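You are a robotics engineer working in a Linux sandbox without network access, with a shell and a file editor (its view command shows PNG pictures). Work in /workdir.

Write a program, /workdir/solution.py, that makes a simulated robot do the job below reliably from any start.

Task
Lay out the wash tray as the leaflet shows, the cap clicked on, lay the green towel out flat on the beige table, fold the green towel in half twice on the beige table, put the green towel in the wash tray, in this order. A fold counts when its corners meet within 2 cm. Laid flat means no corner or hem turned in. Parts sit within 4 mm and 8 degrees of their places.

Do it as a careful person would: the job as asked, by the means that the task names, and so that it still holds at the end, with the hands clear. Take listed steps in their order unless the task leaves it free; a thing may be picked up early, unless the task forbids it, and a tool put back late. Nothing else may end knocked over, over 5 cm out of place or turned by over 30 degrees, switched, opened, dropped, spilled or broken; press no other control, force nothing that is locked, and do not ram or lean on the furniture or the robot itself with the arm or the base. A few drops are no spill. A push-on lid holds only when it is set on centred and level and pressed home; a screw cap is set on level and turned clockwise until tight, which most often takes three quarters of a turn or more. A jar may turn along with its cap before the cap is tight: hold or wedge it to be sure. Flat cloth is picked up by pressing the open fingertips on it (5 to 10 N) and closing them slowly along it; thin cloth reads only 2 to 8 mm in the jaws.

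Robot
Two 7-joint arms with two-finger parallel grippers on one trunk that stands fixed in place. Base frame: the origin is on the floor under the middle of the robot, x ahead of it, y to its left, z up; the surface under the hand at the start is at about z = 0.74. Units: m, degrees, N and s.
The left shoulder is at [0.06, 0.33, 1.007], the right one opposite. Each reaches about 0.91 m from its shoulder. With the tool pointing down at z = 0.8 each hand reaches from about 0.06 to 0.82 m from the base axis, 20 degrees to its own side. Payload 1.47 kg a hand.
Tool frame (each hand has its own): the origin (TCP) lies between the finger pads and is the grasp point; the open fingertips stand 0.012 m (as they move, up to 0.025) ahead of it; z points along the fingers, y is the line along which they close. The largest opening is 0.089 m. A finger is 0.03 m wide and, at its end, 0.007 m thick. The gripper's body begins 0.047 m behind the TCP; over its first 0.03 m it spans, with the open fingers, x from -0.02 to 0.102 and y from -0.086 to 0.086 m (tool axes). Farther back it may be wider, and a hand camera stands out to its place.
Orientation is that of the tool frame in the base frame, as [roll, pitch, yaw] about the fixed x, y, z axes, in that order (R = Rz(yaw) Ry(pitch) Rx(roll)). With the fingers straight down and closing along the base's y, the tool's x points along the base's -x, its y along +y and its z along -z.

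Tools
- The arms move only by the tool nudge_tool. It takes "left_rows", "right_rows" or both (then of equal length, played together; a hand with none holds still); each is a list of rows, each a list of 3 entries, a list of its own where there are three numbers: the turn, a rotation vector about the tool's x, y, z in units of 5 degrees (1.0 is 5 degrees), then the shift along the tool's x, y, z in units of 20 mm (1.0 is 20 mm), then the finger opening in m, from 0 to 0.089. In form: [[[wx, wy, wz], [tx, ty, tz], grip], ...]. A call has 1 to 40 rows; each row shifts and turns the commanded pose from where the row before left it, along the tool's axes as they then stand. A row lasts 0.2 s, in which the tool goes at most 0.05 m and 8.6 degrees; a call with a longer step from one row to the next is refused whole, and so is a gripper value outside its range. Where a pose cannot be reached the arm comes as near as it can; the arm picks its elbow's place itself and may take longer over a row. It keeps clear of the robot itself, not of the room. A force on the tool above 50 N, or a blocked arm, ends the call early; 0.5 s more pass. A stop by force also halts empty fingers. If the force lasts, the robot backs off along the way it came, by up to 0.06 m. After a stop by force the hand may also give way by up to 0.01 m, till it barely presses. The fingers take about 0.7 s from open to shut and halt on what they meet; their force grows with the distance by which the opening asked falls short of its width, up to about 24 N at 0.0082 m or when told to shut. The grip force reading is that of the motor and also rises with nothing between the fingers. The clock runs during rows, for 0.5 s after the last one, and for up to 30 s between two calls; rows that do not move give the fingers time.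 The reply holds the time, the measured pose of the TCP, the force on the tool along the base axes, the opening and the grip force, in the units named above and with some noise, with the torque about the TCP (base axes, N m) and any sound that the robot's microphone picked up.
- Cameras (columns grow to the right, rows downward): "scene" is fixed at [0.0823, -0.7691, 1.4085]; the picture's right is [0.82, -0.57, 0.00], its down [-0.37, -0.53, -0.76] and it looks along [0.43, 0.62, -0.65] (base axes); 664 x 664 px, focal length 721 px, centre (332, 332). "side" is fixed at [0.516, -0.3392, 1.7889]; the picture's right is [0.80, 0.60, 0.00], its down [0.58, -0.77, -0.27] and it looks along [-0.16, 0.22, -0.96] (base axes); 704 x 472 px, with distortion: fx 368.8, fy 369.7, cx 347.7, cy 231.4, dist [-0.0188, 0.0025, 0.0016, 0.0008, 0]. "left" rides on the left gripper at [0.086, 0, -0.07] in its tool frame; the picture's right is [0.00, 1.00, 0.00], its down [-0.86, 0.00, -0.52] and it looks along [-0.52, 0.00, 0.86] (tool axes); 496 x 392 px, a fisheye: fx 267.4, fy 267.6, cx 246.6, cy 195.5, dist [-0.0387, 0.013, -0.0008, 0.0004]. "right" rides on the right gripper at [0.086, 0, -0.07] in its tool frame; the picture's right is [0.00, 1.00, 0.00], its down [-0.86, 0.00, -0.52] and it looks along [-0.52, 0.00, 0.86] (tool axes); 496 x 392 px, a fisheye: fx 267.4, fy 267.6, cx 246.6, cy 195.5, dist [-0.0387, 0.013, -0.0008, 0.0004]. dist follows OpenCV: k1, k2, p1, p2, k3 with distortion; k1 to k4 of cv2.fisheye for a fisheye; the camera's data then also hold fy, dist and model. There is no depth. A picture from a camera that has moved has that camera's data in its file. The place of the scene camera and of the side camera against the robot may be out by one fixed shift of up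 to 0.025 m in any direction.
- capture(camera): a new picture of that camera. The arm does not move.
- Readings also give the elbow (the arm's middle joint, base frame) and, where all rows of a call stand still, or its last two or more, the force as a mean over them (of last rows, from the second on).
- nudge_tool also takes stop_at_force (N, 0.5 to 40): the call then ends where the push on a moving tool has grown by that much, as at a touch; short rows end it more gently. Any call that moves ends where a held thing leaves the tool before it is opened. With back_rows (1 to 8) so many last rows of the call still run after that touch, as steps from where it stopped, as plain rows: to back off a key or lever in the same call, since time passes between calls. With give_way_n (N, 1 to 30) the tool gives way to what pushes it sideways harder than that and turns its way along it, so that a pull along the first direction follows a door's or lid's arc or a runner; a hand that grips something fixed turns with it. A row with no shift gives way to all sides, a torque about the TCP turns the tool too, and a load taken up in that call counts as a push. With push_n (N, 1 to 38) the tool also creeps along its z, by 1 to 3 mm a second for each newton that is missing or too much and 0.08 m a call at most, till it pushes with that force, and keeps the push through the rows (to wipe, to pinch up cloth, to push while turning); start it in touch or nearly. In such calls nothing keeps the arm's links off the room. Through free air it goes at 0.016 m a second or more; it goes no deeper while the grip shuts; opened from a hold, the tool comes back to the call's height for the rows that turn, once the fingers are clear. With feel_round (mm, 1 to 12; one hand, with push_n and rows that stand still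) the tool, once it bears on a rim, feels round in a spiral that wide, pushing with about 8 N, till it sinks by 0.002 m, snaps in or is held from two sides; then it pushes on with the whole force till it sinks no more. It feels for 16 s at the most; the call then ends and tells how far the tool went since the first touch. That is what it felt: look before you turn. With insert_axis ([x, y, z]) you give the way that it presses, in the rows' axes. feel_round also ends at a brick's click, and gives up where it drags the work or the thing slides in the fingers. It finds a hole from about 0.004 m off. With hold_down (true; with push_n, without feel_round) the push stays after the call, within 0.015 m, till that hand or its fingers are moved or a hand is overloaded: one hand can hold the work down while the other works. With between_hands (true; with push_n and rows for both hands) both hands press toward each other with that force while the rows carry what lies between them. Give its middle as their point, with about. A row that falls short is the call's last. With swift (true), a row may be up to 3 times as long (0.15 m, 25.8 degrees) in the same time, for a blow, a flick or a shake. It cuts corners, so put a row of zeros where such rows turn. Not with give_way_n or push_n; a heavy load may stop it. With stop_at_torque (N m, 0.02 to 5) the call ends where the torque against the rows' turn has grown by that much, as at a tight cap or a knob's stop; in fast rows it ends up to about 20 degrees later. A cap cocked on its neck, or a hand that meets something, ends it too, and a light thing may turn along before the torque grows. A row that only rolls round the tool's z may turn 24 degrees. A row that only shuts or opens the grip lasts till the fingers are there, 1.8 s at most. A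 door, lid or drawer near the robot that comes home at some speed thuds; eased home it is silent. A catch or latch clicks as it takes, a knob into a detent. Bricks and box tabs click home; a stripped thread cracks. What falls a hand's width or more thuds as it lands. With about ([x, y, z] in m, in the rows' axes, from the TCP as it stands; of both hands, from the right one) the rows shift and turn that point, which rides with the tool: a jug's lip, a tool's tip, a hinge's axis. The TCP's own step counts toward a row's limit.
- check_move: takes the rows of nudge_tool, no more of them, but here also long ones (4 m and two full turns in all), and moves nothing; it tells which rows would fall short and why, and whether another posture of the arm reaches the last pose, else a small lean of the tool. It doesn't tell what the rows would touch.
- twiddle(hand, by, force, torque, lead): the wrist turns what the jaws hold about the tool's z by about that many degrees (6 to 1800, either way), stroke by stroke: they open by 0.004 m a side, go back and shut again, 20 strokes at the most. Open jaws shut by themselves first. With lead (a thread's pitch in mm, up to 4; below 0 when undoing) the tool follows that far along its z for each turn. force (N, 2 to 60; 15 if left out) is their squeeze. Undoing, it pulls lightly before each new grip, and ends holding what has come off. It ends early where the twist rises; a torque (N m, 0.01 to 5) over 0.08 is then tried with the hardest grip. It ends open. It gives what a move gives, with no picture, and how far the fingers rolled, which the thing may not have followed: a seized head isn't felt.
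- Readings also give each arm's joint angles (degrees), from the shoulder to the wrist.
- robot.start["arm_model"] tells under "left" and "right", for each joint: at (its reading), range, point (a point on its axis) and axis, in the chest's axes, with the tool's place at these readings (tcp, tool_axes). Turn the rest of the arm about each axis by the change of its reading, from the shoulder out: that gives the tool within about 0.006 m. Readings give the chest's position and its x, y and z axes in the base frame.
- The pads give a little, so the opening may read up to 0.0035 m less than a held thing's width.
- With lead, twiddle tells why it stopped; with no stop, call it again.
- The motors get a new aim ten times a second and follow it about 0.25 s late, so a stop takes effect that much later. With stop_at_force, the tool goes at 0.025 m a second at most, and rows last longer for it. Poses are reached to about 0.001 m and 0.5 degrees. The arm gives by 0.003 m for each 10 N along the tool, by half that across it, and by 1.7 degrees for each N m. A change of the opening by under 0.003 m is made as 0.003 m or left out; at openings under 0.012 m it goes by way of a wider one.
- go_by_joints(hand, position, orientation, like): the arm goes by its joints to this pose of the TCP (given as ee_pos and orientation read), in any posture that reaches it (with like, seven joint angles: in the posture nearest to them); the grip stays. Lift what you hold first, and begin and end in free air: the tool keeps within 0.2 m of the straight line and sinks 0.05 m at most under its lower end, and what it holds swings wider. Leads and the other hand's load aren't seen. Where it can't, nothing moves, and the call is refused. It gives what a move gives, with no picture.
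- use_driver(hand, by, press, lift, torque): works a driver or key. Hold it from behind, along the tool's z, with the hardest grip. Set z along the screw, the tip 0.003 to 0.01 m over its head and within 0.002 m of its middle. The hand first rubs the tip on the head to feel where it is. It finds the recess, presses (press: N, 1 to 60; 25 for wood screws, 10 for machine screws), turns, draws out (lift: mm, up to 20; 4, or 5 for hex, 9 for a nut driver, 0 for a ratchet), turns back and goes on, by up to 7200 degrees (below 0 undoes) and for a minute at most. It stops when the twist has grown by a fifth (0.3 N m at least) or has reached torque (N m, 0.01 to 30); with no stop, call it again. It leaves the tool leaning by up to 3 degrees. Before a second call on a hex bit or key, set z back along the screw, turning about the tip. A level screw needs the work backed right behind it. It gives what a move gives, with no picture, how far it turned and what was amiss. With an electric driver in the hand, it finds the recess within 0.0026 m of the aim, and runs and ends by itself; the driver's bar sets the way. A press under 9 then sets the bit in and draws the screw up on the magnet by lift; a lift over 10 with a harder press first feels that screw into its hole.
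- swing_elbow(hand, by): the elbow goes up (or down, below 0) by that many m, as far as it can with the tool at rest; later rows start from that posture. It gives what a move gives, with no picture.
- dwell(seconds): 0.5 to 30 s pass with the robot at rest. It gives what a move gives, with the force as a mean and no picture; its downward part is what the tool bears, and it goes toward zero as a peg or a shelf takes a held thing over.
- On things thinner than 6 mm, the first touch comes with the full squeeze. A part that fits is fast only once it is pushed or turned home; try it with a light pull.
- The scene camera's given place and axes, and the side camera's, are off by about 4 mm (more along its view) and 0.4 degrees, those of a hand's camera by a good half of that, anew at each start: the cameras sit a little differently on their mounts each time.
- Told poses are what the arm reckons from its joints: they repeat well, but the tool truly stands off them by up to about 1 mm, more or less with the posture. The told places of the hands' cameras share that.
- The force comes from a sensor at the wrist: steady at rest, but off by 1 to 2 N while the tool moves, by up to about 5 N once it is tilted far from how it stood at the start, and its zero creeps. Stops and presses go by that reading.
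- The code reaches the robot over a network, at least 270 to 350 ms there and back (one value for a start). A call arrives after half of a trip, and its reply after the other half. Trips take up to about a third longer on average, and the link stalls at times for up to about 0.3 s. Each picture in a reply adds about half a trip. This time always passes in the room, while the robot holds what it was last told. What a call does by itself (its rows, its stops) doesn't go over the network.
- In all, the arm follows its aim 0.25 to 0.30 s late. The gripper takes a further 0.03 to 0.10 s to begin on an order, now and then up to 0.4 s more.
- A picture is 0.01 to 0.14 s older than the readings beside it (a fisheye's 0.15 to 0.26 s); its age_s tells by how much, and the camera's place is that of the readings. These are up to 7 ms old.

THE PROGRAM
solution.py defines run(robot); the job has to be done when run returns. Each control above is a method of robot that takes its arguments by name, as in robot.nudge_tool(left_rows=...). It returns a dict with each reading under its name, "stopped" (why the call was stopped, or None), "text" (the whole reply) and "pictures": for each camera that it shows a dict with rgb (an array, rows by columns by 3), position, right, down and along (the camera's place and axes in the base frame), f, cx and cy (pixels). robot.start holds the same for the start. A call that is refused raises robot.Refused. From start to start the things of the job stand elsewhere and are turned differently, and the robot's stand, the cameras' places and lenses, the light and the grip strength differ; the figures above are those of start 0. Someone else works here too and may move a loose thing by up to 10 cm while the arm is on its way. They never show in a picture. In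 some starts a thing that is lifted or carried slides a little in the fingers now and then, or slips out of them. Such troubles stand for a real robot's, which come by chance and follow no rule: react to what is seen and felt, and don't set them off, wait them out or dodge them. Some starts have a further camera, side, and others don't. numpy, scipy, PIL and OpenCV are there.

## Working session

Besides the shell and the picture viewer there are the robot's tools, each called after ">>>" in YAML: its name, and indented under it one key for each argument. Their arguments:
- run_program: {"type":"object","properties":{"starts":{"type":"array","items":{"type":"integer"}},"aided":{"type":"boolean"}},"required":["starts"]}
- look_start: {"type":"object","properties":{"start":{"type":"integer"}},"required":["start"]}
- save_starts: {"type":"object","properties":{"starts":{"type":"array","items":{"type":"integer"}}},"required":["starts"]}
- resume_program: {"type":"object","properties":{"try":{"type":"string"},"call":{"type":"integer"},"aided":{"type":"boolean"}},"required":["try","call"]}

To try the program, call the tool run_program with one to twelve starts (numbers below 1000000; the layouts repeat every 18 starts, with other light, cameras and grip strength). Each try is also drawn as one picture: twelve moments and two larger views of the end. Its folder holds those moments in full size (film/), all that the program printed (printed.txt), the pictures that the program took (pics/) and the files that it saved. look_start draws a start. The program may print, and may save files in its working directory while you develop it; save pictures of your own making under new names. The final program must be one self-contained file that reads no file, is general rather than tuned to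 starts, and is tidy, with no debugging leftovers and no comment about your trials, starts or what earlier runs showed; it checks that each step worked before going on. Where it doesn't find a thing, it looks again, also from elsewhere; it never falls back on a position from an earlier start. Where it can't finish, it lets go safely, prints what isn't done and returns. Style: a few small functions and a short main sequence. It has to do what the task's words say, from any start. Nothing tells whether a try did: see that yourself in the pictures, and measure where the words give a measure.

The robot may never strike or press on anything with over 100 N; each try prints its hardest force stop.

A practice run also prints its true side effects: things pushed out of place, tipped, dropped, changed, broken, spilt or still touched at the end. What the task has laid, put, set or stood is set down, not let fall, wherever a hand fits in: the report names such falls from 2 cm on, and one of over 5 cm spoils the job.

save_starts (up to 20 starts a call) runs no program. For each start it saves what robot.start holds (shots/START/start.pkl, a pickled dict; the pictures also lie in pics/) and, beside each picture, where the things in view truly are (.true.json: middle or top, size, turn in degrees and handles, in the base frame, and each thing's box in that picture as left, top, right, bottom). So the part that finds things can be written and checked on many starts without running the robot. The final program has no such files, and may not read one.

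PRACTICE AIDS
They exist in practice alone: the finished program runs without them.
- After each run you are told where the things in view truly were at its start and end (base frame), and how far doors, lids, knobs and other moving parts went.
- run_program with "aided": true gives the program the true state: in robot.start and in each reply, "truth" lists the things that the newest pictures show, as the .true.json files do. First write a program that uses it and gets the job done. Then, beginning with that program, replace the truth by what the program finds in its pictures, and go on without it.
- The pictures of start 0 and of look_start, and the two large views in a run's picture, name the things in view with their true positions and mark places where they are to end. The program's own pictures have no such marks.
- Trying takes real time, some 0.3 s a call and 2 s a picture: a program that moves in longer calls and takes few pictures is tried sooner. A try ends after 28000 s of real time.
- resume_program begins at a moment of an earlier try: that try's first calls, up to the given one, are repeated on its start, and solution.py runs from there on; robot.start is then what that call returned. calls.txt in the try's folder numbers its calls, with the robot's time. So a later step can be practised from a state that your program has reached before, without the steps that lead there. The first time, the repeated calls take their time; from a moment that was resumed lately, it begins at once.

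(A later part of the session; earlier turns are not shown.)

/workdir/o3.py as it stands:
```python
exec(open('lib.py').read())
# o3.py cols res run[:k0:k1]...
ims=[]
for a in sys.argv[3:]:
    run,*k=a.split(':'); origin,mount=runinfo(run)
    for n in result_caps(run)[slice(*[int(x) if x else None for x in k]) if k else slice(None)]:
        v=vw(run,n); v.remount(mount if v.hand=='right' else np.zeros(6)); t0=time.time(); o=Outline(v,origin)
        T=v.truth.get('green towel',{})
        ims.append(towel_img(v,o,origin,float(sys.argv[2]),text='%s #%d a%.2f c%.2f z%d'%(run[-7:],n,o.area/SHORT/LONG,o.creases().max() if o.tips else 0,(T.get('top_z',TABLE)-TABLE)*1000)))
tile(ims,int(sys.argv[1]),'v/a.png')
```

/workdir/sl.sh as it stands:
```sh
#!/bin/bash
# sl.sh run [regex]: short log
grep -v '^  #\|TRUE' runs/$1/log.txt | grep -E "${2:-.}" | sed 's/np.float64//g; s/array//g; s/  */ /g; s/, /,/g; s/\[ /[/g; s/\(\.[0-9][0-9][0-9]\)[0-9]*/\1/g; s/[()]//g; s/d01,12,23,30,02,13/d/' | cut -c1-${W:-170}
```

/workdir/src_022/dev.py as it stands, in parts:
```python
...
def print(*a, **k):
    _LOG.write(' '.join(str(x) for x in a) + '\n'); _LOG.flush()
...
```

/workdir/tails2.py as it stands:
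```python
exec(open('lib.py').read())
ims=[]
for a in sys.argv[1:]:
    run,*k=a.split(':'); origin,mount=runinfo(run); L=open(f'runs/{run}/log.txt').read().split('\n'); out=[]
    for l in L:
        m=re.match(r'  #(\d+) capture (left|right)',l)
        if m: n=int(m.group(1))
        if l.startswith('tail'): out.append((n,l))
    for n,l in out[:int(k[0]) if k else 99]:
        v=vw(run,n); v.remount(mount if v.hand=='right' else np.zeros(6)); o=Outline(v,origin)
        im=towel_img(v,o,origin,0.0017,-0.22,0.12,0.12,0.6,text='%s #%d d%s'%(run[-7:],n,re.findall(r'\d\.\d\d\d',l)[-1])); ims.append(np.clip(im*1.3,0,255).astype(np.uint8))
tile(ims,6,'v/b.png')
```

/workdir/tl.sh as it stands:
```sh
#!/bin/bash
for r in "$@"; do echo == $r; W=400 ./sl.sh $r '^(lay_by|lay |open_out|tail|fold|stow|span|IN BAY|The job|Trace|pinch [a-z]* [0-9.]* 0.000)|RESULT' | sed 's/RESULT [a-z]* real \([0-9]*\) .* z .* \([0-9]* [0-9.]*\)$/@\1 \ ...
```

>>> run_program:
  starts: [37,39,41,43,46,48]
  aided: true

```text
start 37: the program ran to its end; ended at 1074 s after 425 calls; force stops 0; side effects: none; picture: runs/023_start37/film.png
truly, at the start (base frame, m): white soap dish middle [0.642, 0.022, 0.749], turned 74.0 degrees; pink soap middle [0.459, -0.102, 0.753], turned 81.0 degrees; orange hand scrubber middle [0.56, 0.141, 0.755], turned -57.0 degrees; yellow lotion bottle middle [0.649, 0.251, 0.793], turned 127.0 degrees; white push cap middle [0.715, 0.157, 0.751], turned 91.0 degrees; green towel middle [0.351, 0.096, 0.763], its own corners [[0.359, 0.08, 0.743], [0.294, -0.009, 0.751], [0.319, 0.169, 0.762], [0.471, 0.053, 0.743]], 25% lying open; beige table top [0.548, 0.233, 0.74], turned 90.0 degrees; wash tray top [0.351, -0.34, 0.746],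 turned 90.0 degrees; pink fridge bottle middle [0.445, 0.31, 0.815], turned 90.0 degrees; pink fridge bottle middle [0.54, 0.31, 0.815], turned 90.0 degrees; steel brush cup middle [0.35, 0.3, 0.77], turned -90.0 degrees; pink fridge bottle middle [0.54, 0.4, 0.815], turned 90.0 degrees; wash tray middle [0.395, -0.34, 0.754], turned -90.0 degrees; short bottle brush middle [0.272, 0.345, 0.806], turned -90.0 degrees; small yellow funnel middle [0.445, 0.4, 0.775], turned 90.0 degrees; small yellow funnel middle [0.35, 0.39, 0.775], turned 90.0 degrees
truly, at the end (base frame, m): white soap dish middle [0.502, -0.255, 0.769], turned 91.0 degrees; pink soap middle [0.504, -0.255, 0.777], turned 91.0 degrees; orange hand scrubber middle [0.504, -0.348, 0.773], turned -89.0 degrees; yellow lotion bottle middle [0.504, -0.43, 0.801], turned -91.0 degrees; white push cap middle [0.504, -0.43, 0.853], turned -179.0 degrees; green towel middle [0.356, 0.082, 0.756], its own corners [[0.347, -0.104, 0.743], [0.328, 0.146, 0.743], [0.44, 0.174, 0.743], [0.344, 0.125, 0.743]], 37% lying open; beige table top [0.548, 0.233, 0.74], turned 90.0 degrees; wash tray top [0.353, -0.341, 0.746], turned 91.0 degrees; pink fridge bottle middle [0.445, 0.31, 0.815], turned 90.0 degrees; pink fridge bottle middle [0.54, 0.4, 0.815], turned 90.0 degrees; black funnel peg middle [0.295, 0.475, 0.795], turned -90.0 degrees; short bottle brush middle [0.272, 0.345, 0.806], turned -90.0 degrees; small yellow funnel middle [0.35, 0.39, 0.775], turned 90.0 degrees; pink fridge bottle middle [0.54, 0.31, 0.815], turned 90.0 degrees; small yellow funnel middle [0.445, 0.4, 0.775], turned 90.0 degrees; steel brush cup middle [0.35, 0.3, 0.77], turned -90.0 degrees

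start 39: the program ran to its end; ended at 902 s after 377 calls; force stops 0; side effects: none; picture: runs/023_start39/film.png
truly, at the start (base frame, m): white soap dish middle [0.62, -0.194, 0.749], turned -97.0 degrees; pink soap middle [0.65, -0.037, 0.753], turned 96.0 degrees; orange hand scrubber middle [0.65, 0.084, 0.755], turned 80.0 degrees; yellow lotion bottle middle [0.758, 0.059, 0.793], turned 175.0 degrees; white push cap middle [0.547, -0.138, 0.751], turned -34.0 degrees; green towel middle [0.368, 0.038, 0.763], its own corners [[0.359, 0.021, 0.743], [0.316, -0.07, 0.749], [0.361, 0.155, 0.746], [0.468, -0.001, 0.743]], 25% lying open; beige table top [0.547, 0.183, 0.74], turned 90.0 degrees; wash tray top [0.351, -0.39, 0.746], turned 90.0 degrees; pink fridge bottle middle [0.54, 0.26, 0.815], turned 90.0 degrees; pink fridge bottle middle [0.445, 0.26, 0.815], turned 90.0 degrees; pink fridge bottle middle [0.54, 0.35, 0.815], turned 90.0 degrees; small yellow funnel middle [0.445, 0.35, 0.775], turned 90.0 degrees; steel brush cup middle [0.35, 0.25, 0.77], turned -90.0 degrees; wash tray middle [0.395, -0.39, 0.754], turned -90.0 degrees; small yellow funnel middle [0.35, 0.34, 0.775], turned 90.0 degrees; short bottle brush middle [0.272, 0.295, 0.806], turned -90.0 degrees
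truly, at the end (base frame, m): white soap dish middle [0.502, -0.305, 0.769], turned -90.0 degrees; pink soap middle [0.502, -0.305, 0.777], turned 90.0 degrees; orange hand scrubber middle [0.504, -0.399, 0.773], turned 90.0 degrees; yellow lotion bottle middle [0.502, -0.48, 0.801], turned -96.0 degrees; white push cap middle [0.502, -0.48, 0.853], turned 22.0 degrees; green towel middle [0.345, -0.37, 0.76], its own corners [[0.276, -0.267, 0.749], [0.285, -0.29, 0.755], [0.284, -0.275, 0.757], [0.275, -0.287, 0.774]], 26% lying open; beige table top [0.547, 0.183, 0.74], turned 90.0 degrees; wash tray top [0.352, -0.39, 0.746], turned 90.0 degrees; pink fridge bottle middle [0.445, 0.26, 0.815], turned 90.0 degrees; black funnel peg middle [0.295, 0.425, 0.795], turned -90.0 degrees; pink fridge bottle middle [0.54, 0.35, 0.815], turned 90.0 degrees; black funnel peg middle [0.295, 0.48, 0.795], turned -90.0 degrees; small yellow funnel middle [0.35, 0.34, 0.775], turned 90.0 degrees; short bottle brush middle [0.272, 0.295, 0.806], turned -90.0 degrees; white bottle peg middle [0.295, 0.54, 0.803], turned -90.0 degrees; small yellow funnel middle [0.445, 0.35, 0.775], turned 90.0 degrees

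start 41: the program ran to its end; ended at 1055 s after 508 calls; force stops 0; side effects: none; picture: runs/023_start41/film.png
truly, at the start (base frame, m): white soap dish middle [0.514, -0.004, 0.749], turned 155.0 degrees; pink soap middle [0.809, 0.139, 0.753], turned -98.0 degrees; orange hand scrubber middle [0.633, -0.016, 0.755], turned -154.0 degrees; yellow lotion bottle middle [0.67, 0.114, 0.793], turned 104.0 degrees; white push cap middle [0.659, 0.302, 0.751], turned 119.0 degrees; green towel middle [0.511, 0.214, 0.764], its own corners [[0.502, 0.199, 0.743], [0.429, 0.133, 0.751], [0.525, 0.322, 0.743], [0.598, 0.139, 0.747]], 24% lying open; beige table top [0.648, 0.332, 0.74], turned 90.0 degrees; wash tray top [0.451, -0.24, 0.746], turned 90.0 degrees; pink fridge bottle middle [0.545, 0.41, 0.815], turned 90.0 degrees; steel brush cup middle [0.45, 0.4, 0.77], turned -90.0 degrees; pink fridge bottle middle [0.64, 0.41, 0.815], turned 90.0 degrees; wash tray middle [0.495, -0.24, 0.754], turned -90.0 degrees; short bottle brush middle [0.372, 0.445, 0.806], turned -90.0 degrees; small yellow funnel middle [0.45, 0.49, 0.775], turned 90.0 degrees; pink fridge bottle middle [0.64, 0.5, 0.815], turned 90.0 degrees; small yellow funnel middle [0.545, 0.5, 0.775], turned 90.0 degrees
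truly, at the end (base frame, m): white soap dish middle [0.602, -0.149, 0.769], turned 90.0 degrees; pink soap middle [0.606, -0.144, 0.777], turned -90.0 degrees; orange hand scrubber middle [0.604, -0.242, 0.773], turned -91.0 degrees; yellow lotion bottle middle [0.593, -0.298, 0.796], turned -99.0 degrees; white push cap middle [0.631, 0.003, 0.751], turned -71.0 degrees; green towel middle [0.511, 0.214, 0.764], its own corners [[0.502, 0.199, 0.743], [0.429, 0.133, 0.751], [0.525, 0.322, 0.743], [0.598, 0.139, 0.747]], 24% lying open; beige table top [0.648, 0.332, 0.74], turned 90.0 degrees; wash tray top [0.452, -0.236, 0.746], turned 90.0 degrees; short bottle brush middle [0.372, 0.445, 0.806], turned -90.0 degrees; pink fridge bottle middle [0.545, 0.41, 0.815], turned 90.0 degrees; steel brush cup middle [0.45, 0.4, 0.77], turned -90.0 degrees; small yellow funnel middle [0.45, 0.49, 0.775], turned 90.0 degrees; black funnel peg middle [0.395, 0.575, 0.795], turned -90.0 degrees; pink fridge bottle middle [0.64, 0.41, 0.815], turned 90.0 degrees; black funnel peg middle [0.395, 0.63, 0.795], turned -90.0 degrees; small yellow funnel middle [0.545, 0.5, 0.775], turned 90.0 degrees

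start 43: the program ran to its end; ended at 916 s after 392 calls; force stops 0; side effects: none; picture: runs/023_start43/film.png
truly, at the start (base frame, m): white soap dish middle [0.632, 0.001, 0.749], turned -94.0 degrees; pink soap middle [0.657, 0.109, 0.753], turned 75.0 degrees; orange hand scrubber middle [0.783, 0.158, 0.755], turned 164.0 degrees; yellow lotion bottle middle [0.68, 0.238, 0.793], turned 89.0 degrees; white push cap middle [0.755, 0.363, 0.751], turned 0.0 degrees; green towel middle [0.418, 0.208, 0.763], its own corners [[0.423, 0.192, 0.743], [0.358, 0.104, 0.751], [0.387, 0.301, 0.743], [0.531, 0.151, 0.747]], 25% lying open; beige table top [0.648, 0.332, 0.74], turned 90.0 degrees; wash tray top [0.451, -0.24, 0.746], turned 90.0 degrees; pink fridge bottle middle [0.545, 0.41, 0.815], turned 90.0 degrees; steel brush cup middle [0.45, 0.4, 0.77], turned -90.0 degrees; short bottle brush middle [0.372, 0.445, 0.806], turned -90.0 degrees; pink fridge bottle middle [0.64, 0.41, 0.815], turned 90.0 degrees; small yellow funnel middle [0.45, 0.49, 0.775], turned 90.0 degrees; wash tray middle [0.495, -0.24, 0.754], turned -90.0 degrees; small yellow funnel middle [0.545, 0.5, 0.775], turned 90.0 degrees; pink fridge bottle middle [0.64, 0.5, 0.815], turned 90.0 degrees
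truly, at the end (base frame, m): white soap dish middle [0.6, -0.155, 0.769], turned -90.0 degrees; pink soap middle [0.599, -0.155, 0.777], turned 90.0 degrees; orange hand scrubber middle [0.601, -0.248, 0.773], turned -90.0 degrees; yellow lotion bottle middle [0.602, -0.33, 0.801], turned -90.0 degrees; white push cap middle [0.602, -0.33, 0.853], turned 137.0 degrees; green towel middle [0.45, -0.224, 0.76], its own corners [[0.389, -0.128, 0.762], [0.382, -0.134, 0.766], [0.383, -0.129, 0.751], [0.384, -0.133, 0.756]], 26% lying open; beige table top [0.648, 0.332, 0.74], turned 90.0 degrees; wash tray top [0.451, -0.24, 0.746], turned 90.0 degrees; short bottle brush middle [0.372, 0.445, 0.806], turned -90.0 degrees; pink fridge bottle middle [0.545, 0.41, 0.815], turned 90.0 degrees; steel brush cup middle [0.45, 0.4, 0.77], turned -90.0 degrees; small yellow funnel middle [0.45, 0.49, 0.775], turned 90.0 degrees; black funnel peg middle [0.395, 0.575, 0.795], turned -90.0 degrees; pink fridge bottle middle [0.64, 0.41, 0.815], turned 90.0 degrees; small yellow funnel middle [0.545, 0.5, 0.775], turned 90.0 degrees; pink fridge bottle middle [0.64, 0.5, 0.815], turned 90.0 degrees

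start 46: the program ran to its end; ended at 1002 s after 438 calls; force stops 0; side effects: none; picture: runs/023_start46/film.png
truly, at the start (base frame, m): white soap dish middle [0.714, -0.108, 0.749], turned 102.0 degrees; pink soap middle [0.508, -0.226, 0.753], turned -38.0 degrees; orange hand scrubber middle [0.723, 0.006, 0.755], turned 20.0 degrees; yellow lotion bottle middle [0.635, 0.049, 0.793], turned -127.0 degrees; white push cap middle [0.628, 0.138, 0.751], turned -99.0 degrees; green towel middle [0.428, 0.0, 0.766], its own corners [[0.427, -0.013, 0.743], [0.365, -0.095, 0.755], [0.425, 0.071, 0.743], [0.538, -0.047, 0.743]], 21% lying open; beige table top [0.597, 0.133, 0.74], turned 90.0 degrees; wash tray top [0.401, -0.44, 0.746], turned 90.0 degrees; pink fridge bottle middle [0.495, 0.21, 0.815], turned 90.0 degrees; wash tray middle [0.445, -0.44, 0.754], turned -90.0 degrees; pink fridge bottle middle [0.59, 0.21, 0.815], turned 90.0 degrees; steel brush cup middle [0.4, 0.2, 0.77], turned -90.0 degrees; pink fridge bottle middle [0.59, 0.3, 0.815], turned 90.0 degrees; short bottle brush middle [0.322, 0.245, 0.806], turned -90.0 degrees; small yellow funnel middle [0.4, 0.29, 0.775], turned 90.0 degrees; small yellow funnel middle [0.495, 0.3, 0.775], turned 90.0 degrees
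truly, at the end (base frame, m): white soap dish middle [0.553, -0.355, 0.769], turned 90.0 degrees; pink soap middle [0.554, -0.355, 0.777], turned -90.0 degrees; orange hand scrubber middle [0.555, -0.448, 0.773], turned 90.0 degrees; yellow lotion bottle middle [0.554, -0.53, 0.801], turned -90.0 degrees; white push cap middle [0.554, -0.53, 0.853], turned 61.0 degrees; green towel middle [0.399, -0.428, 0.76], its own corners [[0.339, -0.323, 0.758], [0.33, -0.337, 0.766], [0.326, -0.345, 0.749], [0.34, -0.337, 0.754]], 26% lying open; beige table top [0.597, 0.133, 0.74], turned 90.0 degrees; wash tray top [0.403, -0.441, 0.746], turned 90.0 degrees; black funnel peg middle [0.345, 0.375, 0.795], turned -90.0 degrees; black funnel peg middle [0.345, 0.43, 0.795], turned -90.0 degrees; white bottle peg middle [0.345, 0.49, 0.803], turned -90.0 degrees; white bottle peg middle [0.345, 0.555, 0.803], turned -90.0 degrees; small yellow funnel middle [0.4, 0.29, 0.775], turned 90.0 degrees; pink fridge bottle middle [0.495, 0.21, 0.815], turned 90.0 degrees; short bottle brush middle [0.322, 0.245, 0.806], turned -90.0 degrees; peg strip middle [0.345, 0.5, 0.75], turned -90.0 degrees

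start 48: the program ran to its end; ended at 1111 s after 437 calls; force stops 0; side effects: none; picture: runs/023_start48/film.png
truly, at the start (base frame, m): white soap dish middle [0.538, 0.004, 0.749], turned -165.0 degrees; pink soap middle [0.68, 0.043, 0.753], turned -38.0 degrees; orange hand scrubber middle [0.556, 0.261, 0.755], turned 130.0 degrees; yellow lotion bottle middle [0.675, 0.171, 0.793], turned 89.0 degrees; white push cap middle [0.758, 0.261, 0.751], turned 71.0 degrees; green towel middle [0.426, 0.104, 0.764], its own corners [[0.425, 0.089, 0.743], [0.364, 0.004, 0.754], [0.385, 0.215, 0.743], [0.53, 0.055, 0.747]], 25% lying open; beige table top [0.597, 0.283, 0.74], turned 90.0 degrees; wash tray top [0.401, -0.29, 0.746], turned 90.0 degrees; pink fridge bottle middle [0.495, 0.36, 0.815], turned 90.0 degrees; steel brush cup middle [0.4, 0.35, 0.77], turned -90.0 degrees; short bottle brush middle [0.322, 0.395, 0.806], turned -90.0 degrees; pink fridge bottle middle [0.59, 0.36, 0.815], turned 90.0 degrees; small yellow funnel middle [0.4, 0.44, 0.775], turned 90.0 degrees; pink fridge bottle middle [0.59, 0.45, 0.815], turned 90.0 degrees; small yellow funnel middle [0.495, 0.45, 0.775], turned 90.0 degrees; black funnel peg middle [0.345, 0.525, 0.795], turned -90.0 degrees
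truly, at the end (base frame, m): white soap dish middle [0.551, -0.204, 0.769], turned -90.0 degrees; pink soap middle [0.55, -0.204, 0.777], turned -90.0 degrees; orange hand scrubber middle [0.553, -0.299, 0.773], turned 90.0 degrees; yellow lotion bottle middle [0.552, -0.38, 0.801], turned -89.0 degrees; white push cap middle [0.552, -0.38, 0.853], turned 60.0 degrees; green towel middle [0.479, 0.1, 0.753], its own corners [[0.556, -0.127, 0.747], [0.375, 0.027, 0.754], [0.543, 0.325, 0.753], [0.364, 0.167, 0.753]], 43% lying open; beige table top [0.597, 0.283, 0.74], turned 90.0 degrees; wash tray top [0.402, -0.29, 0.746], turned 90.0 degrees; pink fridge bottle middle [0.495, 0.36, 0.815], turned 90.0 degrees; short bottle brush middle [0.322, 0.395, 0.806], turned -90.0 degrees; steel brush cup middle [0.4, 0.35, 0.77], turned -90.0 degrees; small yellow funnel middle [0.4, 0.44, 0.775], turned 90.0 degrees; black funnel peg middle [0.345, 0.525, 0.795], turned -90.0 degrees; pink fridge bottle middle [0.59, 0.36, 0.815], turned 90.0 degrees; pink fridge bottle middle [0.59, 0.45, 0.815], turned 90.0 degrees; black funnel peg middle [0.345, 0.58, 0.795], turned -90.0 degrees
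```

```bash
cd /workdir; sed -i "s/s\/\\\\(\[0-9\]\[0-9\]\\\\)\\\\.\[0-9\]\*\/\\\\1\/g; s\/0/s\/\\\\([0-9][0-9]\\\\)\\\\.[0-9]*\/\\\\1\/g; s\/0/" tl.sh; W=330 ./tl.sh 023_start{37,39,43,46,48}; ./sl.sh 023_start41 | tail -60
```

```text
== 023_start37

612 76 .25 | oo left [-.104 .334] 74 0,-104 | tail [-.122 .308] 87 -102 .257,1 0 .006 | tail [-.104 .336] 108 -96 .246,1 .02 .003 | 
936 74 .32 | oo left [-.109 .328] 87 0,-103 | tail [-.047 .313] 127 -67 .286,1 .04 .006 | tail [-.036 .252] 114 -66 .309,1 0 .006 | tail [-.134 .273] 90 -128 .314,1 .02 .003 | 
1257 61 .35 | oo left [-.132 .270] 88 0,-126 | tail [-.004 .254] 73 -95 .352,1 .04 .009 | span .421 | lay 1 .416 .06 | 
1515 36 .53 | lay_by [[.155 ,.150],[.133 ,.603]] [33,1.0,92] | span .437 | lay 1.0 .432 .06 | 
1695 39 .54 | lay_by [[.128,.176],[.134 ,.625]] [90,1.0,89] | span .410 | lay 1.0 .405 .06 | 
1878 29 .55 | oo left [-.043 .338] 93 0,-176 | tail [-.067 .326] 102 -99 .233,1 0 .002 | tail [-.104 .334] 89 -105 .248,1 .02 .006 | 
2145 69 .28 | oo left [-.131 .344] 86 0,-138 | tail [-.083 .360] 82 -75 .240,1 .04 .005 | tail [-.090 .310] 78 -82 .250,1 0 .007 | tail [-.091 .330] 77 -79 .250,1 .02 .006 | 
2487 62 .27 | oo left [-.105 .325 ] 84 35,-42 | tail [-.084 .292] 59 -94 .308,-1 .04 .015 | tail [-.049 .239] 78 -75 .321,-1 0 .009 | The job is not finished: dev time limit. | 
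== 023_start39

579 65 .25 | oo left [-.084 .320] 63 0,-107 | tail [-.098 .286] 78 -85 .275,1 0 .011 | tail [-.107 .340] 93 -107 .243,1 .02 .008 | 
900 72 .27 | oo left [-.102 .334] 95 0,-99 | tail [-.121 .295] 88 -119 .310,1 .04 .003 | tail [-.154 .274] 90 -138 .298,1 0 .003 | 
1137 80 .32 | oo left [-.153 .274] 89 0,-137 | tail [-.044 .248] 100 -110 .352,1 .04 .006 | span .417 | lay 1 .412 .06 | 
1383 42 .52 | lay_by [[.137,.148],[-.013,.433]] [27,-1.0,117] | span .318 | lay -1.0 .313 .06 | 
1551 35 .86 | lay_by [[.106,.169],[.18 ,.553]] [10,1.0,79] | span .364 | lay 1.0 .359 .06 | 
1783 8 .98 | fold {'right': 0,-91,'left': 15,88} | 
1965 20 .53 | fold {'left': 50,-1.033} | 
2052 51 .27 | stow 0,-181 | 
2150 52 .26 | IN BAY False | 
== 023_start43

752 76 .25 | oo left [-.139 .346] 67 0,-107 | tail [-.123 .284] 86 -113 .276,1 0 .005 | tail [-.134 .333] 83 -131 .250,1 .02 .006 | 
1056 70 .34 | oo left [-.134 .333 ] 91 0,-131 | tail [-.123 .251] 98 -127 .349,1 .04 .006 | tail [-.039 .211] 89 -56 .352,1 0 .005 | span .459 | lay 1 .454 .06 | 
1354 29 .54 | lay_by [[.113,.148],[.118,.609]] [112,1.0,89] | span .451 | lay 1.0 .446 .06 | 
1571 26 .56 | lay_by [[.117,.188],[-.11 ,.496]] [36,-1.0,126] | span .343 | lay -1.0 .338 .06 | 
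1773 20 .97 | fold {'right': 0,-92,'left': 30,87} | 
1896 22 .51 | fold {'left': 3.244,-180} | 
1992 43 .27 | stow 0,-177 | 
2086 48 .26 | IN BAY True | 
== 023_start46

728 85 .21 | oo left [-.085 .347] 69 0,-113 | tail [-.104 .282] 86 -106 .277,1 0 .005 | 
917 63 .37 | oo left [-.106 .283] 87 0,-107 | tail [-.026 .268] 93 -57 .339,1 .04 .004 | span .448 | lay 1 .443 .06 | 
1175 34 .43 | lay_by [[.091,.164],[.086,.605]] [30,1.0,90] | span .412 | lay 1.0 .407 .06 | 
1331 31 .56 | lay_by [[.099,.166],[-.085,.465]] [31,-1.0,121] | span .337 | lay -1.0 .332 .06 | 
1521 27 .91 | lay_by [[-.097,.188],[-.127,.563]] [4.549,-1.0,94] | span .338 | lay -1.0 .333 .06 | 
1710 23 .95 | lay_by [[.112,.151],[.144 ,.547]] [4.565,1.0,85] | span .369 | lay 1.0 .364 .06 | 
1856 10 1.0 | lay_by [[.120,.180],[.143,.571]] [18,1.0,86] | span .350 | lay 1.0 .345 .06 | 
2045 10 1.0 | fold {'right': 0,-94,'left': 15,85} | 
2199 21 .54 | fold {'left': 18,-180} | 
2281 46 .28 | stow 0,-183 | 
2377 50 .26 | IN BAY True | 
== 023_start48

806 73 .25 | oo left [-.083 .294] 74 0,-111 | tail [-.163 .296] 103 -119 .272,1 0 .004 | tail [-.154 .317] 103 -117 .269,1 .02 .004 | 
1102 70 .32 | oo left [-.151 .308] 103 0,-113 | tail [-.039 .366] 88 -117 .241,1 .04 .006 | tail [-.061 .316] 84 -122 .246,1 0 .006 | tail [-.050 .331] 75 -121 .253,1 .02 .008 | 
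1472 77 .25 | oo left [-.049 .330] 81 0,-122 | tail [-.150 .491 ] 131 -118 .128,1 .04 .006 | tail [-.158 .451] 103 -117 .126,1 0 .004 | tail [-.149 .462] 99 -110 .131,1 .02 .004 | 
1846 83 .19 | oo left [-.084 .382] 102 0,-153 | tail [-.08 .440] 154 -83 .160,1 .04 .034 | tail [-.068 .385] 133 -76 .176,1 0 .013 | tail [-.072 .412] 129 -82 .169,1 .02 .010 | 
2215 70 .2 | oo left [.044 .361] 74 35,-19 | tail [-.049 .324] 92 -83 .279,1 .04 .003 | 
2421 56 .34 | oo right [-.066 .316] 89 0,-86 | tail [-.054 .463] 89 68 .316,-1 .04 .004 | span .459 | lay 1 .454 .06 | The job is not finished: dev time limit. | 
down [0.000 -0.000 -0.007] 0.001
down [-0.007 0.002 -0.002] 0.0
tray [0.495 -0.238 0. 0.226] 0.929
spot bottle NOT FOUND [[0.606,-0.328,0.008 ,-176. ],0.0]
plan cap 0.015,'right',0,0,0.033,[0.602,-0.329,0.102 ,-176. ] [0.635 -0.008 0.784]
spot cap [0.628 -0.005 0. -146.856] 0.85
spot cap [0.629 -0.006 0. -146.856] 0.79
inhand [0.629 -0.006 -0.000 -146.799 ] [0. 0. 0.000 0. ] 0.49
inhand [0.602 -0.329 0.137 -175.599] [0. 0. -0.000 0. ] 0.69
down [0.000 -0.000 -0.007] 0.001
down [-0.005 0.003 -0.002] 0.0
tray [0.496 -0.236 0. 0.279] 0.928
spot bottle NOT FOUND [[0.604,-0.327,0.008 ,-176. ],0.0]
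plan cap 0.015,'right',0,0,0.033,[0.602,-0.329,0.102 ,-176. ] [0.634 -0.007 0.784]
spot cap [0.629 -0.005 0. -146.748] 0.85
spot cap [0.629 -0.006 0. -146.748] 0.81
inhand [0.629 -0.006 -0.000 -146.598] [0. 0. 0.000 0. ] 0.47
inhand [0.602 -0.329 0.137 -175.900] [0. 0. -0.001 0. ] 0.76
down [0.000 -0.000 -0.008] 0.001
down [-0.004 0.005 -0.001] 0.0
tray [0.496 -0.236 0. 0.310] 0.929
spot bottle NOT FOUND [[0.604,-0.327,0.008 ,-176. ],0.0]
plan cap 0.015,'right',0,0,0.033,[0.602,-0.329,0.102 ,-176. ] [0.635 -0.006 0.784]
spot cap [0.631 -0.000 0. -146.655] 0.85
spot cap [0.630 -0.001 0. -146.655] 1.0
inhand [0.631 -0.001 0.000 -146.597] [0. 0. -0. 0.] 0.49
inhand [0.602 -0.329 0.139 -175.900] [0. 0. -0.000 0. ] 0.71
down [-0.000 0.000 -0.007] 0.000
down [-0.006 0.006 -0.000] 0.0
tray [0.496 -0.235 0. 0.349] 0.944
spot bottle NOT FOUND [[0.605,-0.327,0.008 ,-176. ],0.0]
plan cap 0.015,'right',0,0,0.033,[0.602,-0.329,0.102 ,-176. ] [0.635 -0.005 0.784]
spot cap [0.629 0.001 0. -146.618] 0.94
spot cap [0.628 0.000 0. -146.618] 0.9
inhand [0.627 0.001 0.001 -146.6 ] [0. 0. -0.001 0. ] 0.53
inhand [0.602 -0.329 0.139 -176.100] [0. 0. -0.002 0. ] 0.8
down [0.000 0.000 -0.008] 0.001
down [-0.008 0.006 -0.000] 0.0
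tray [0.497 -0.235 0. 0.428] 0.943
spot bottle NOT FOUND [[0.605,-0.325,0.008 ,-176. ],0.0]
plan cap 0.015,'right',0,0,0.033,[0.602,-0.329,0.102 ,-176. ] [0.635 -0.005 0.784]
spot cap [0.628 0.002 0. -146.567] 0.86
spot cap [0.628 0.001 0. -146.567] 0.84
inhand [0.627 0.001 -0.000 -146.598] [0. 0. 0.000 0. ] 0.47
inhand [0.603 -0.329 0.139 -175.800] [0. 0. -0. 0.] 0.69
down [-0.000 0.000 -0.008] 0.000
down [-0.004 0.005 -0.001] 0.0
tray [0.497 -0.234 0. 0.352] 0.944
spot bottle NOT FOUND [[0.605,-0.325,0.008 ,-176. ],0.0]
plan cap 0.015,'right',0,0,0.033,[0.602,-0.329,0.102 ,-176. ] [0.635 -0.003 0.784]
spot cap [0.630 0.001 0. -146.484 ] 0.95
spot cap [0.630 0.000 0. -146.484 ] 0.75
inhand [0.630 0.000 0.000 -146.4 ] [0. 0. 0.000 0. ] 0.47
inhand [0.602 -0.329 0.139 -175.7 ] [0. 0. -0.001 0. ] 0.73
down [0.000 -0.000 -0.006] 0.001
down [-0.005 0.006 -0.000] 0.0
tray [0.496 -0.234 0. 0.479] 0.944
spot bottle NOT FOUND [[0.604,-0.327,0.008 ,-176. ],0.0]
The job is not finished: the cap is not in its place.
END real 1798
```

```bash
cd /workdir; grep -n 'bottle' runs/023_start41/log.txt | cut -c1-150 | head -40
```

```text
34:spot bottle [ 0.6705  0.1147  0.     11.    ] 0.74
192:plan bottle (np.float64(0.051926224002314184), 'left', (0, 0, 0.05), array([ 0.5756, -0.0095,  0.    , -2.9405])) [0.6705 0.1147 0.8236]
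198:spot bottle [ 0.6668  0.1152  0.     11.    ] 0.65
201:spot bottle [ 0.6691  0.1158  0.     11.    ] 0.56
206:     TRUE yellow lotion bottle [0.67, 0.116, 0.793] 104.0 0
208:     TRUE yellow lotion bottle [0.575, -0.009, 0.808] 91.0 0
210:     TRUE yellow lotion bottle [0.576, -0.009, 0.793] 90.0 1
213:     TRUE yellow lotion bottle [0.576, -0.01, 0.793] 91.0 0
215:plan bottle (np.float64(0.030009495547133534), 'right', (0, 0, 0.05), array([  0.601 ,  -0.33  ,   0.008 , 179.9975])) [ 0.5756 -0.0095  0.8886]
221:spot bottle [ 0.5759 -0.0091  0.     -3.    ] 0.82
224:spot bottle [ 0.5769 -0.0094  0.     -3.    ] 0.81
229:     TRUE yellow lotion bottle [0.576, -0.009, 0.793] 91.0 0
233:     TRUE yellow lotion bottle [0.603, -0.329, 0.873] -86.0 0
235:     TRUE yellow lotion bottle [0.602, -0.329, 0.873] -86.0 0
238:     TRUE yellow lotion bottle [0.602, -0.33, 0.83] -86.0 0
242:     TRUE yellow lotion bottle [0.602, -0.331, 0.801] -86.0 1
245:     TRUE yellow lotion bottle [0.602, -0.33, 0.801] -86.0 0
256:spot bottle [   0.6024   -0.3297    0.008  -176.    ] 0.69
257:seated bottle 0.0009176067572108653 3.867822123259316 3.108235409899317e-05
310:     TRUE yellow lotion bottle [0.6, -0.33, 0.801] -83.0 1
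314:     TRUE yellow lotion bottle [0.6, -0.33, 0.801] -83.0 0
319:     TRUE yellow lotion bottle [0.6, -0.329, 0.801] -83.0 0
322:     TRUE yellow lotion bottle [0.602, -0.329, 0.801] -84.0 1
327:     TRUE yellow lotion bottle [0.591, -0.303, 0.798] -94.0 55
344:spot bottle NOT FOUND [(array([   0.6087,   -0.3254,    0.008 , -176.    ]), 0.0)]
375:     TRUE yellow lotion bottle [0.591, -0.303, 0.798] -94.0 56
378:     TRUE yellow lotion bottle [0.592, -0.302, 0.798] -95.0 58
382:     TRUE yellow lotion bottle [0.592, -0.302, 0.797] -96.0 59
385:     TRUE yellow lotion bottle [0.592, -0.302, 0.797] -95.0 60
388:     TRUE yellow lotion bottle [0.593, -0.302, 0.796] -94.0 61
395:     TRUE yellow lotion bottle [0.593, -0.302, 0.796] -92.0 62
413:spot bottle NOT FOUND [(array([   0.6023,   -0.3321,    0.008 , -176.    ]), 0.0)]
440:     TRUE yellow lotion bottle [0.594, -0.302, 0.796] -90.0 62
443:     TRUE yellow lotion bottle [0.594, -0.302, 0.796] -89.0 63
448:     TRUE yellow lotion bottle [0.595, -0.302, 0.796] -89.0 63
451:     TRUE yellow lotion bottle [0.595, -0.302, 0.796] -88.0 63
455:     TRUE yellow lotion bottle [0.589, -0.304, 0.794] -109.0 74
472:spot bottle NOT FOUND [(array([   0.6037,   -0.3298,    0.008 , -176.    ]), 0.0)]
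500:     TRUE yellow lotion bottle [0.59, -0.304, 0.794] -105.0 73
503:     TRUE yellow lotion bottle [0.59, -0.304, 0.794] -102.0 73
```

```bash
cd /workdir; python3 tails2.py 023_start37 023_start39 023_start43 023_start46 023_start48 >/dev/null 2>&1; python3 -c "
import cv2; print(cv2.imread('/workdir/v/b.png').shape)"
```

```text
(1407, 1698, 3)
```

```bash
cd /workdir; sed -n 290,345p runs/023_start41/log.txt | cut -c1-330
```

```text
  #188 capture right real 556 took 1.4
spot cap [ 0.5799 -0.0073  0.      9.8189] 0.92
  #189 374.2 (2.6) nudge  r [0.5797, -0.0062, 0.7986] F[-0.5, -0.4, 0.1] g53.1/0 q[30, 38, 2, 91, -1, 50, -156] 
  #190 376.2 (2.9) nudge {'stop_at_force': 5} r [0.5794, -0.0076, 0.7698] F[-0.4, -0.6, 0.0] g53.1/0 q[29, 41, 2, 91, -1, 47, -156] 
  #191 377.8 (1.7) nudge  r [0.5794, -0.0077, 0.7697] F[-0.41, -0.5, -0.02] g37.1/0 q[29, 41, 2, 91, -1, 47, -156] 
  #192 379.7 (3.6) nudge  r [0.5795, -0.0078, 0.7697] F[-0.43, -0.49, 0.02] g31.9/28 q[29, 41, 2, 91, -1, 47, -156] 
     TRUE white push cap [0.578, -0.008, 0.752] 85.0 0
  #193 capture right real 569 took 2.0
inhand [ 0.5795 -0.0078  0.0002  9.5998] [ 0.  0. -0.  0.] 0.51
  #194 386.4 (14.8) nudge  r [0.6033, -0.3296, 0.9087] F[-0.6, -0.3, -0.5] g31.9/27 q[33, 20, -37, 104, 14, 59, -14] 
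     TRUE white push cap [0.605, -0.33, 0.89] -100.0 0
  #195 capture right real 586 took 1.9
     TRUE white push cap [0.605, -0.329, 0.89] -100.0 0
inhand [   0.6033   -0.3296    0.1392 -175.6002] [ 0.      0.     -0.0012  0.    ] 0.76
  #196 388.1 (2.8) nudge  r [0.6025, -0.3297, 0.9008] F[-0.4, -0.3, -0.4] g31.9/27 q[33, 21, -37, 105, 14, 58, -14] 
     TRUE white push cap [0.604, -0.33, 0.883] -100.0 0
  #197 390.6 (5.2) nudge {'stop_at_force': 4} r [0.6033, -0.3291, 0.8837] F[-0.5, -0.6, 0.5] g31.9/27 q[34, 23, -38, 106, 17, 56, -15] STOP
     TRUE white push cap [0.605, -0.329, 0.865] -100.0 0
  #198 393.5 (6.9) nudge {'push_n': 8} r [0.6037, -0.3292, 0.8836] F[-1.67, -0.14, 7.14] g31.9/27 q[34, 23, -38, 106, 17, 55, -15] 
  #199 410.5 (50.9) nudge {'push_n': 8, 'feel_round': 4} r [0.6042, -0.3288, 0.883] F[-0.85, -0.66, 7.61] g31.9/27 q[33, 23, -37, 106, 16, 55, -13]  the right tool went since the first touch: [0.0003, 0.0005, -0.0006]
     TRUE yellow lotion bottle [0.6, -0.33, 0.801] -83.0 1
     TRUE white push cap [0.606, -0.329, 0.865] -101.0 3
down [0.0018 0.0009 0.0115] 0.0012186928648623824
  #200 412.6 (6.4) nudge {'push_n': 10} r [0.6043, -0.3284, 0.8829] F[0.09, -0.87, 9.48] g31.9/28 q[33, 23, -36, 106, 16, 55, -15] 
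     TRUE yellow lotion bottle [0.6, -0.33, 0.801] -83.0 0
     TRUE white push cap [0.606, -0.329, 0.865] -100.0 3
  #201 414.6 (5.3) nudge {'push_n': 14} r [0.6058, -0.3287, 0.8805] F[-0.27, -0.95, 12.15] g31.9/27 q[32, 23, -36, 106, 16, 55, -15] 
     TRUE white push cap [0.608, -0.329, 0.863] -100.0 11
  #202 416.6 (5.4) nudge {'push_n': 18} r [0.6049, -0.3286, 0.8756] F[-0.03, -1.3, 14.82] g31.9/28 q[32, 23, -36, 107, 16, 54, -15] 
     TRUE yellow lotion bottle [0.6, -0.329, 0.801] -83.0 0
     TRUE white push cap [0.608, -0.329, 0.859] -99.0 27
  #203 418.7 (5.5) nudge {'push_n': 23} r [0.6059, -0.3286, 0.8726] F[-2.42, -1.46, 20.09] g31.9/27 q[32, 23, -36, 107, 17, 53, -15] 
     TRUE yellow lotion bottle [0.602, -0.329, 0.801] -84.0 1
     TRUE white push cap [0.61, -0.328, 0.856] -98.0 36
  #204 420.8 (5.4) nudge {'push_n': 29} r [0.6071, -0.3286, 0.8719] F[-4.12, -1.07, 27.58] g31.9/27 q[32, 23, -36, 107, 17, 53, -15] 
     TRUE white push cap [0.611, -0.328, 0.856] -97.0 38
  #205 424.9 (10.7) nudge  r [0.5711, -0.0112, 0.7744] F[-5.0, -9.5, 15.9] g31.6/28 q[47, 41, -18, 93, 15, 49, -13] 
     TRUE yellow lotion bottle [0.591, -0.303, 0.798] -94.0 55
     TRUE white push cap [0.574, -0.01, 0.759] -66.0 39
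  #206 426.1 (2.2) nudge {'stop_at_force': 4} r [0.5703, -0.0101, 0.7746] F[-1.1, -1.2, 1.6] g31.6/27 q[46, 41, -18, 93, 15, 49, -13] STOP
     TRUE white push cap [0.573, -0.008, 0.759] -66.0 39
down [-0.005  -0.0011  0.0051] 0.0
  #207 427.9 (3.2) nudge  r [0.5713, -0.0113, 0.7743] F[-0.39, -0.64, -0.06] g45.2/0 q[46, 41, -18, 93, 15, 49, -13] 
     TRUE white push cap [0.564, -0.017, 0.751] -69.0 0
  #208 429.4 (1.9) nudge  r [0.5722, -0.0106, 0.8243] F[-0.3, -0.5, -0.5] g45.2/0 q[47, 36, -18, 91, 13, 54, -12] 
  #209 431.3 (2.3) nudge  r [0.572, -0.0104, 1.0104] F[-0.7, -0.7, 0.1] g45.2/0 q[45, 28, -19, 73, 9, 80, -8] 
  #210 434.5 (3.9) go_by  r [0.5624, -0.2729, 1.0105] F[-0.3, -0.6, -0.3] g45.2/0 q[7, 5, -1, 103, 0, 71, -118] 
  #211 436.1 (2.5) nudge  r [0.5612, -0.272, 0.8997] F[0.0, -0.6, -0.4] g88.7/0 q[7, 10, 0, 115, 0, 54, -119] 
  #212 capture right real 708 took 1.6
  #213 438.1 (2.1) nudge  r [0.5611, -0.2719, 1.0097] F[-0.6, -0.6, -0.7] g88.7/0 q[7, 5, 0, 103, 0, 71, -118] 
  #214 443.8 (7.2) go_by  r [0.5621, -0.3869, 1.01] F[-0.4, -0.3, -0.3] g88.7/0 q[0, 5, -6, 103, 0, 71, 118] 
  #215 445.3 (2.2) nudge  r [0.5628, -0.3876, 0.8999] F[0.2, -0.7, 0.0] g88.7/0 q[-6, 10, 0, 115, 0, 54, 118] 
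  #216 capture right real 722 took 1.9
tray [ 0.4957 -0.239   0.      0.0754] 0.9448818897637795
spot bottle NOT FOUND [(array([   0.6087,   -0.3254,    0.008 , -176.    ]), 0.0)]
plan cap (np.float64(0.01568526830943754), 'right', (0, 0, 0.033), array([   0.6024,   -0.3297,    0.102 , -176.    ])) [ 0.5753 -0.009   0.7845]
```

View /workdir/v/b.png

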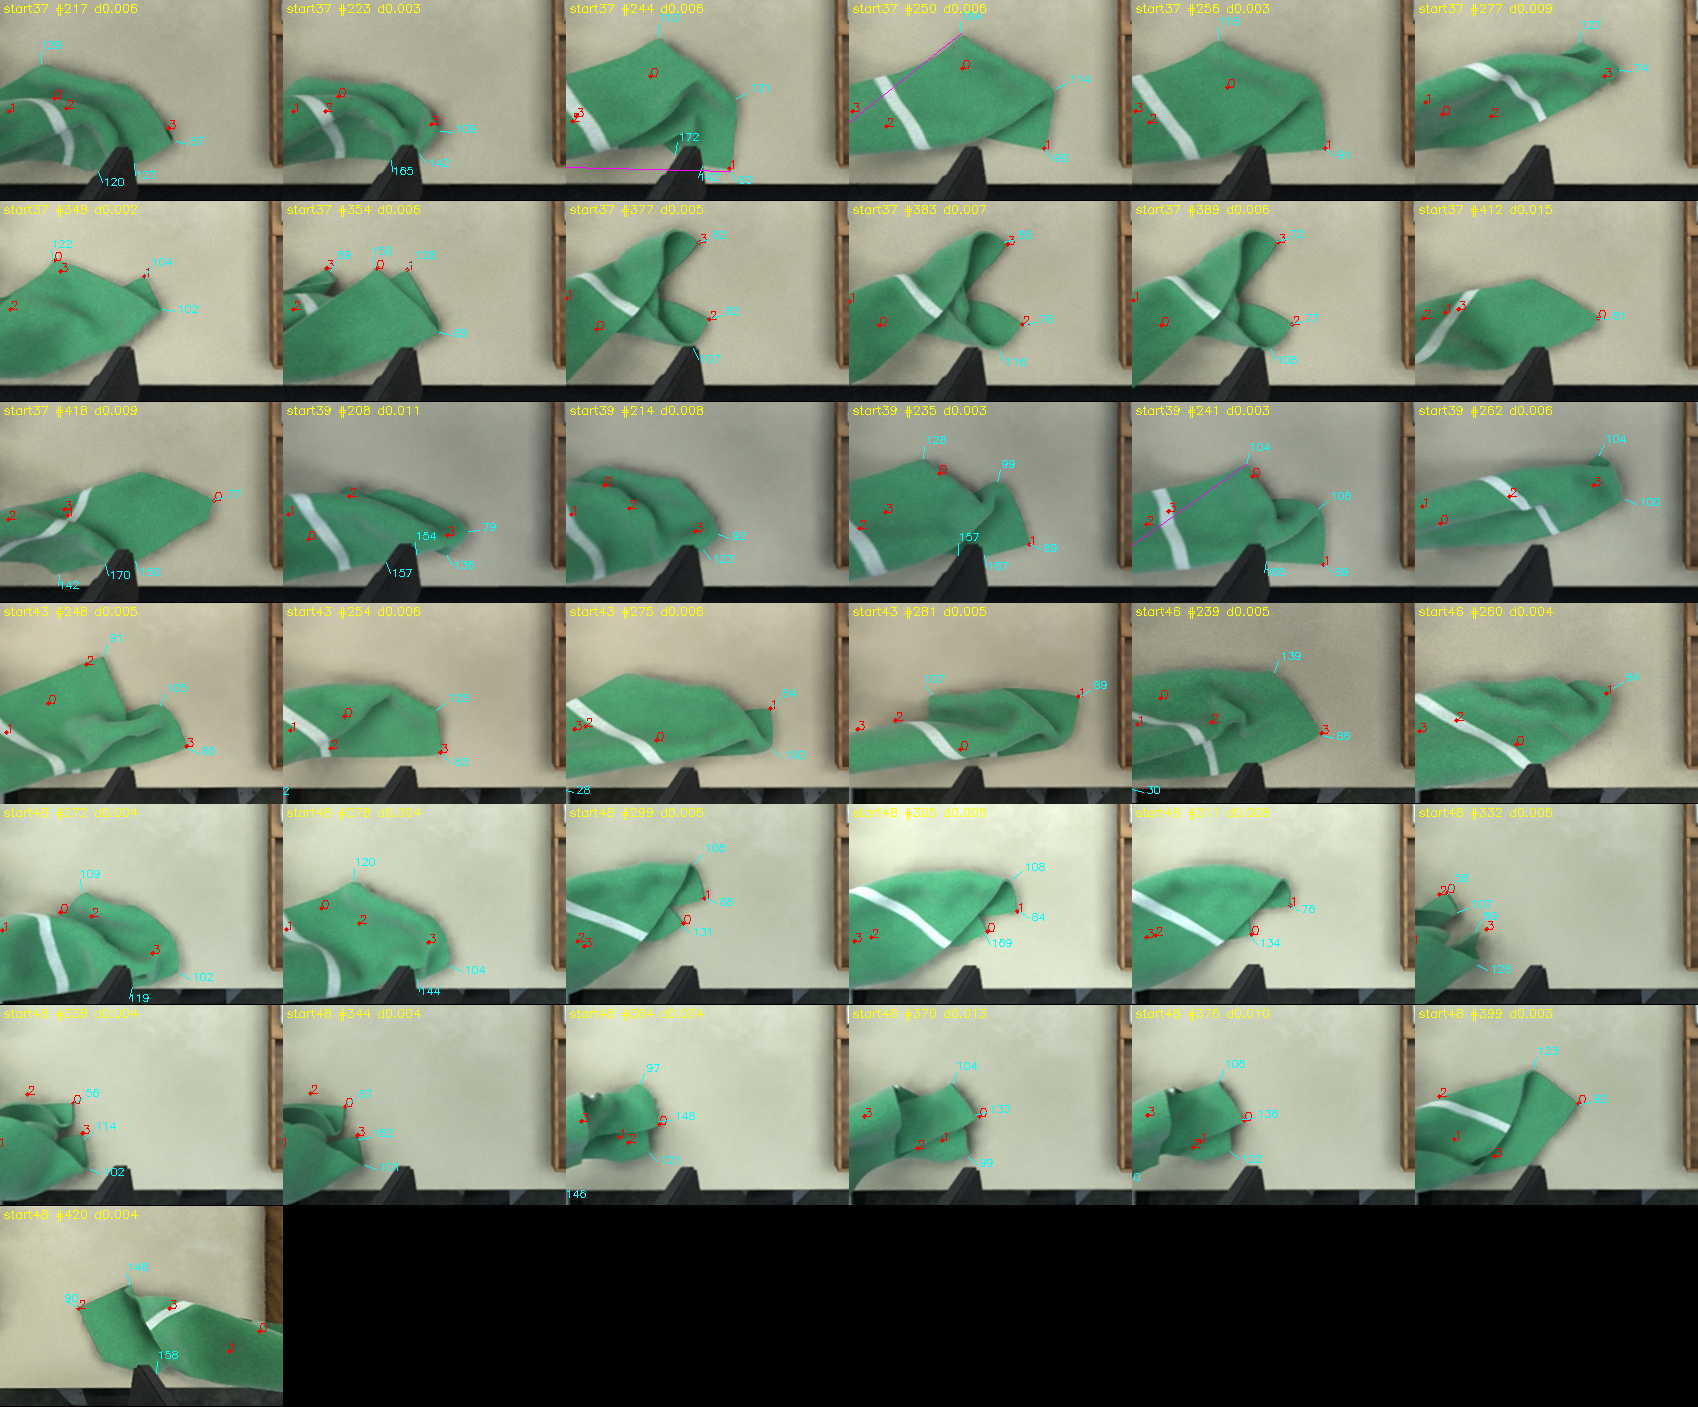

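```bash
cd /workdir; python3 o3.py 7 0.0022 023_start37:1:8 023_start39:1:8 023_start43:1:8 023_start46:1:8 023_start48:1:8 >/dev/null 2>&1; python3 -c "
import cv2; print(cv2.imread('/workdir/v/a.png').shape)"
```

```text
(1095, 1848, 3)
```

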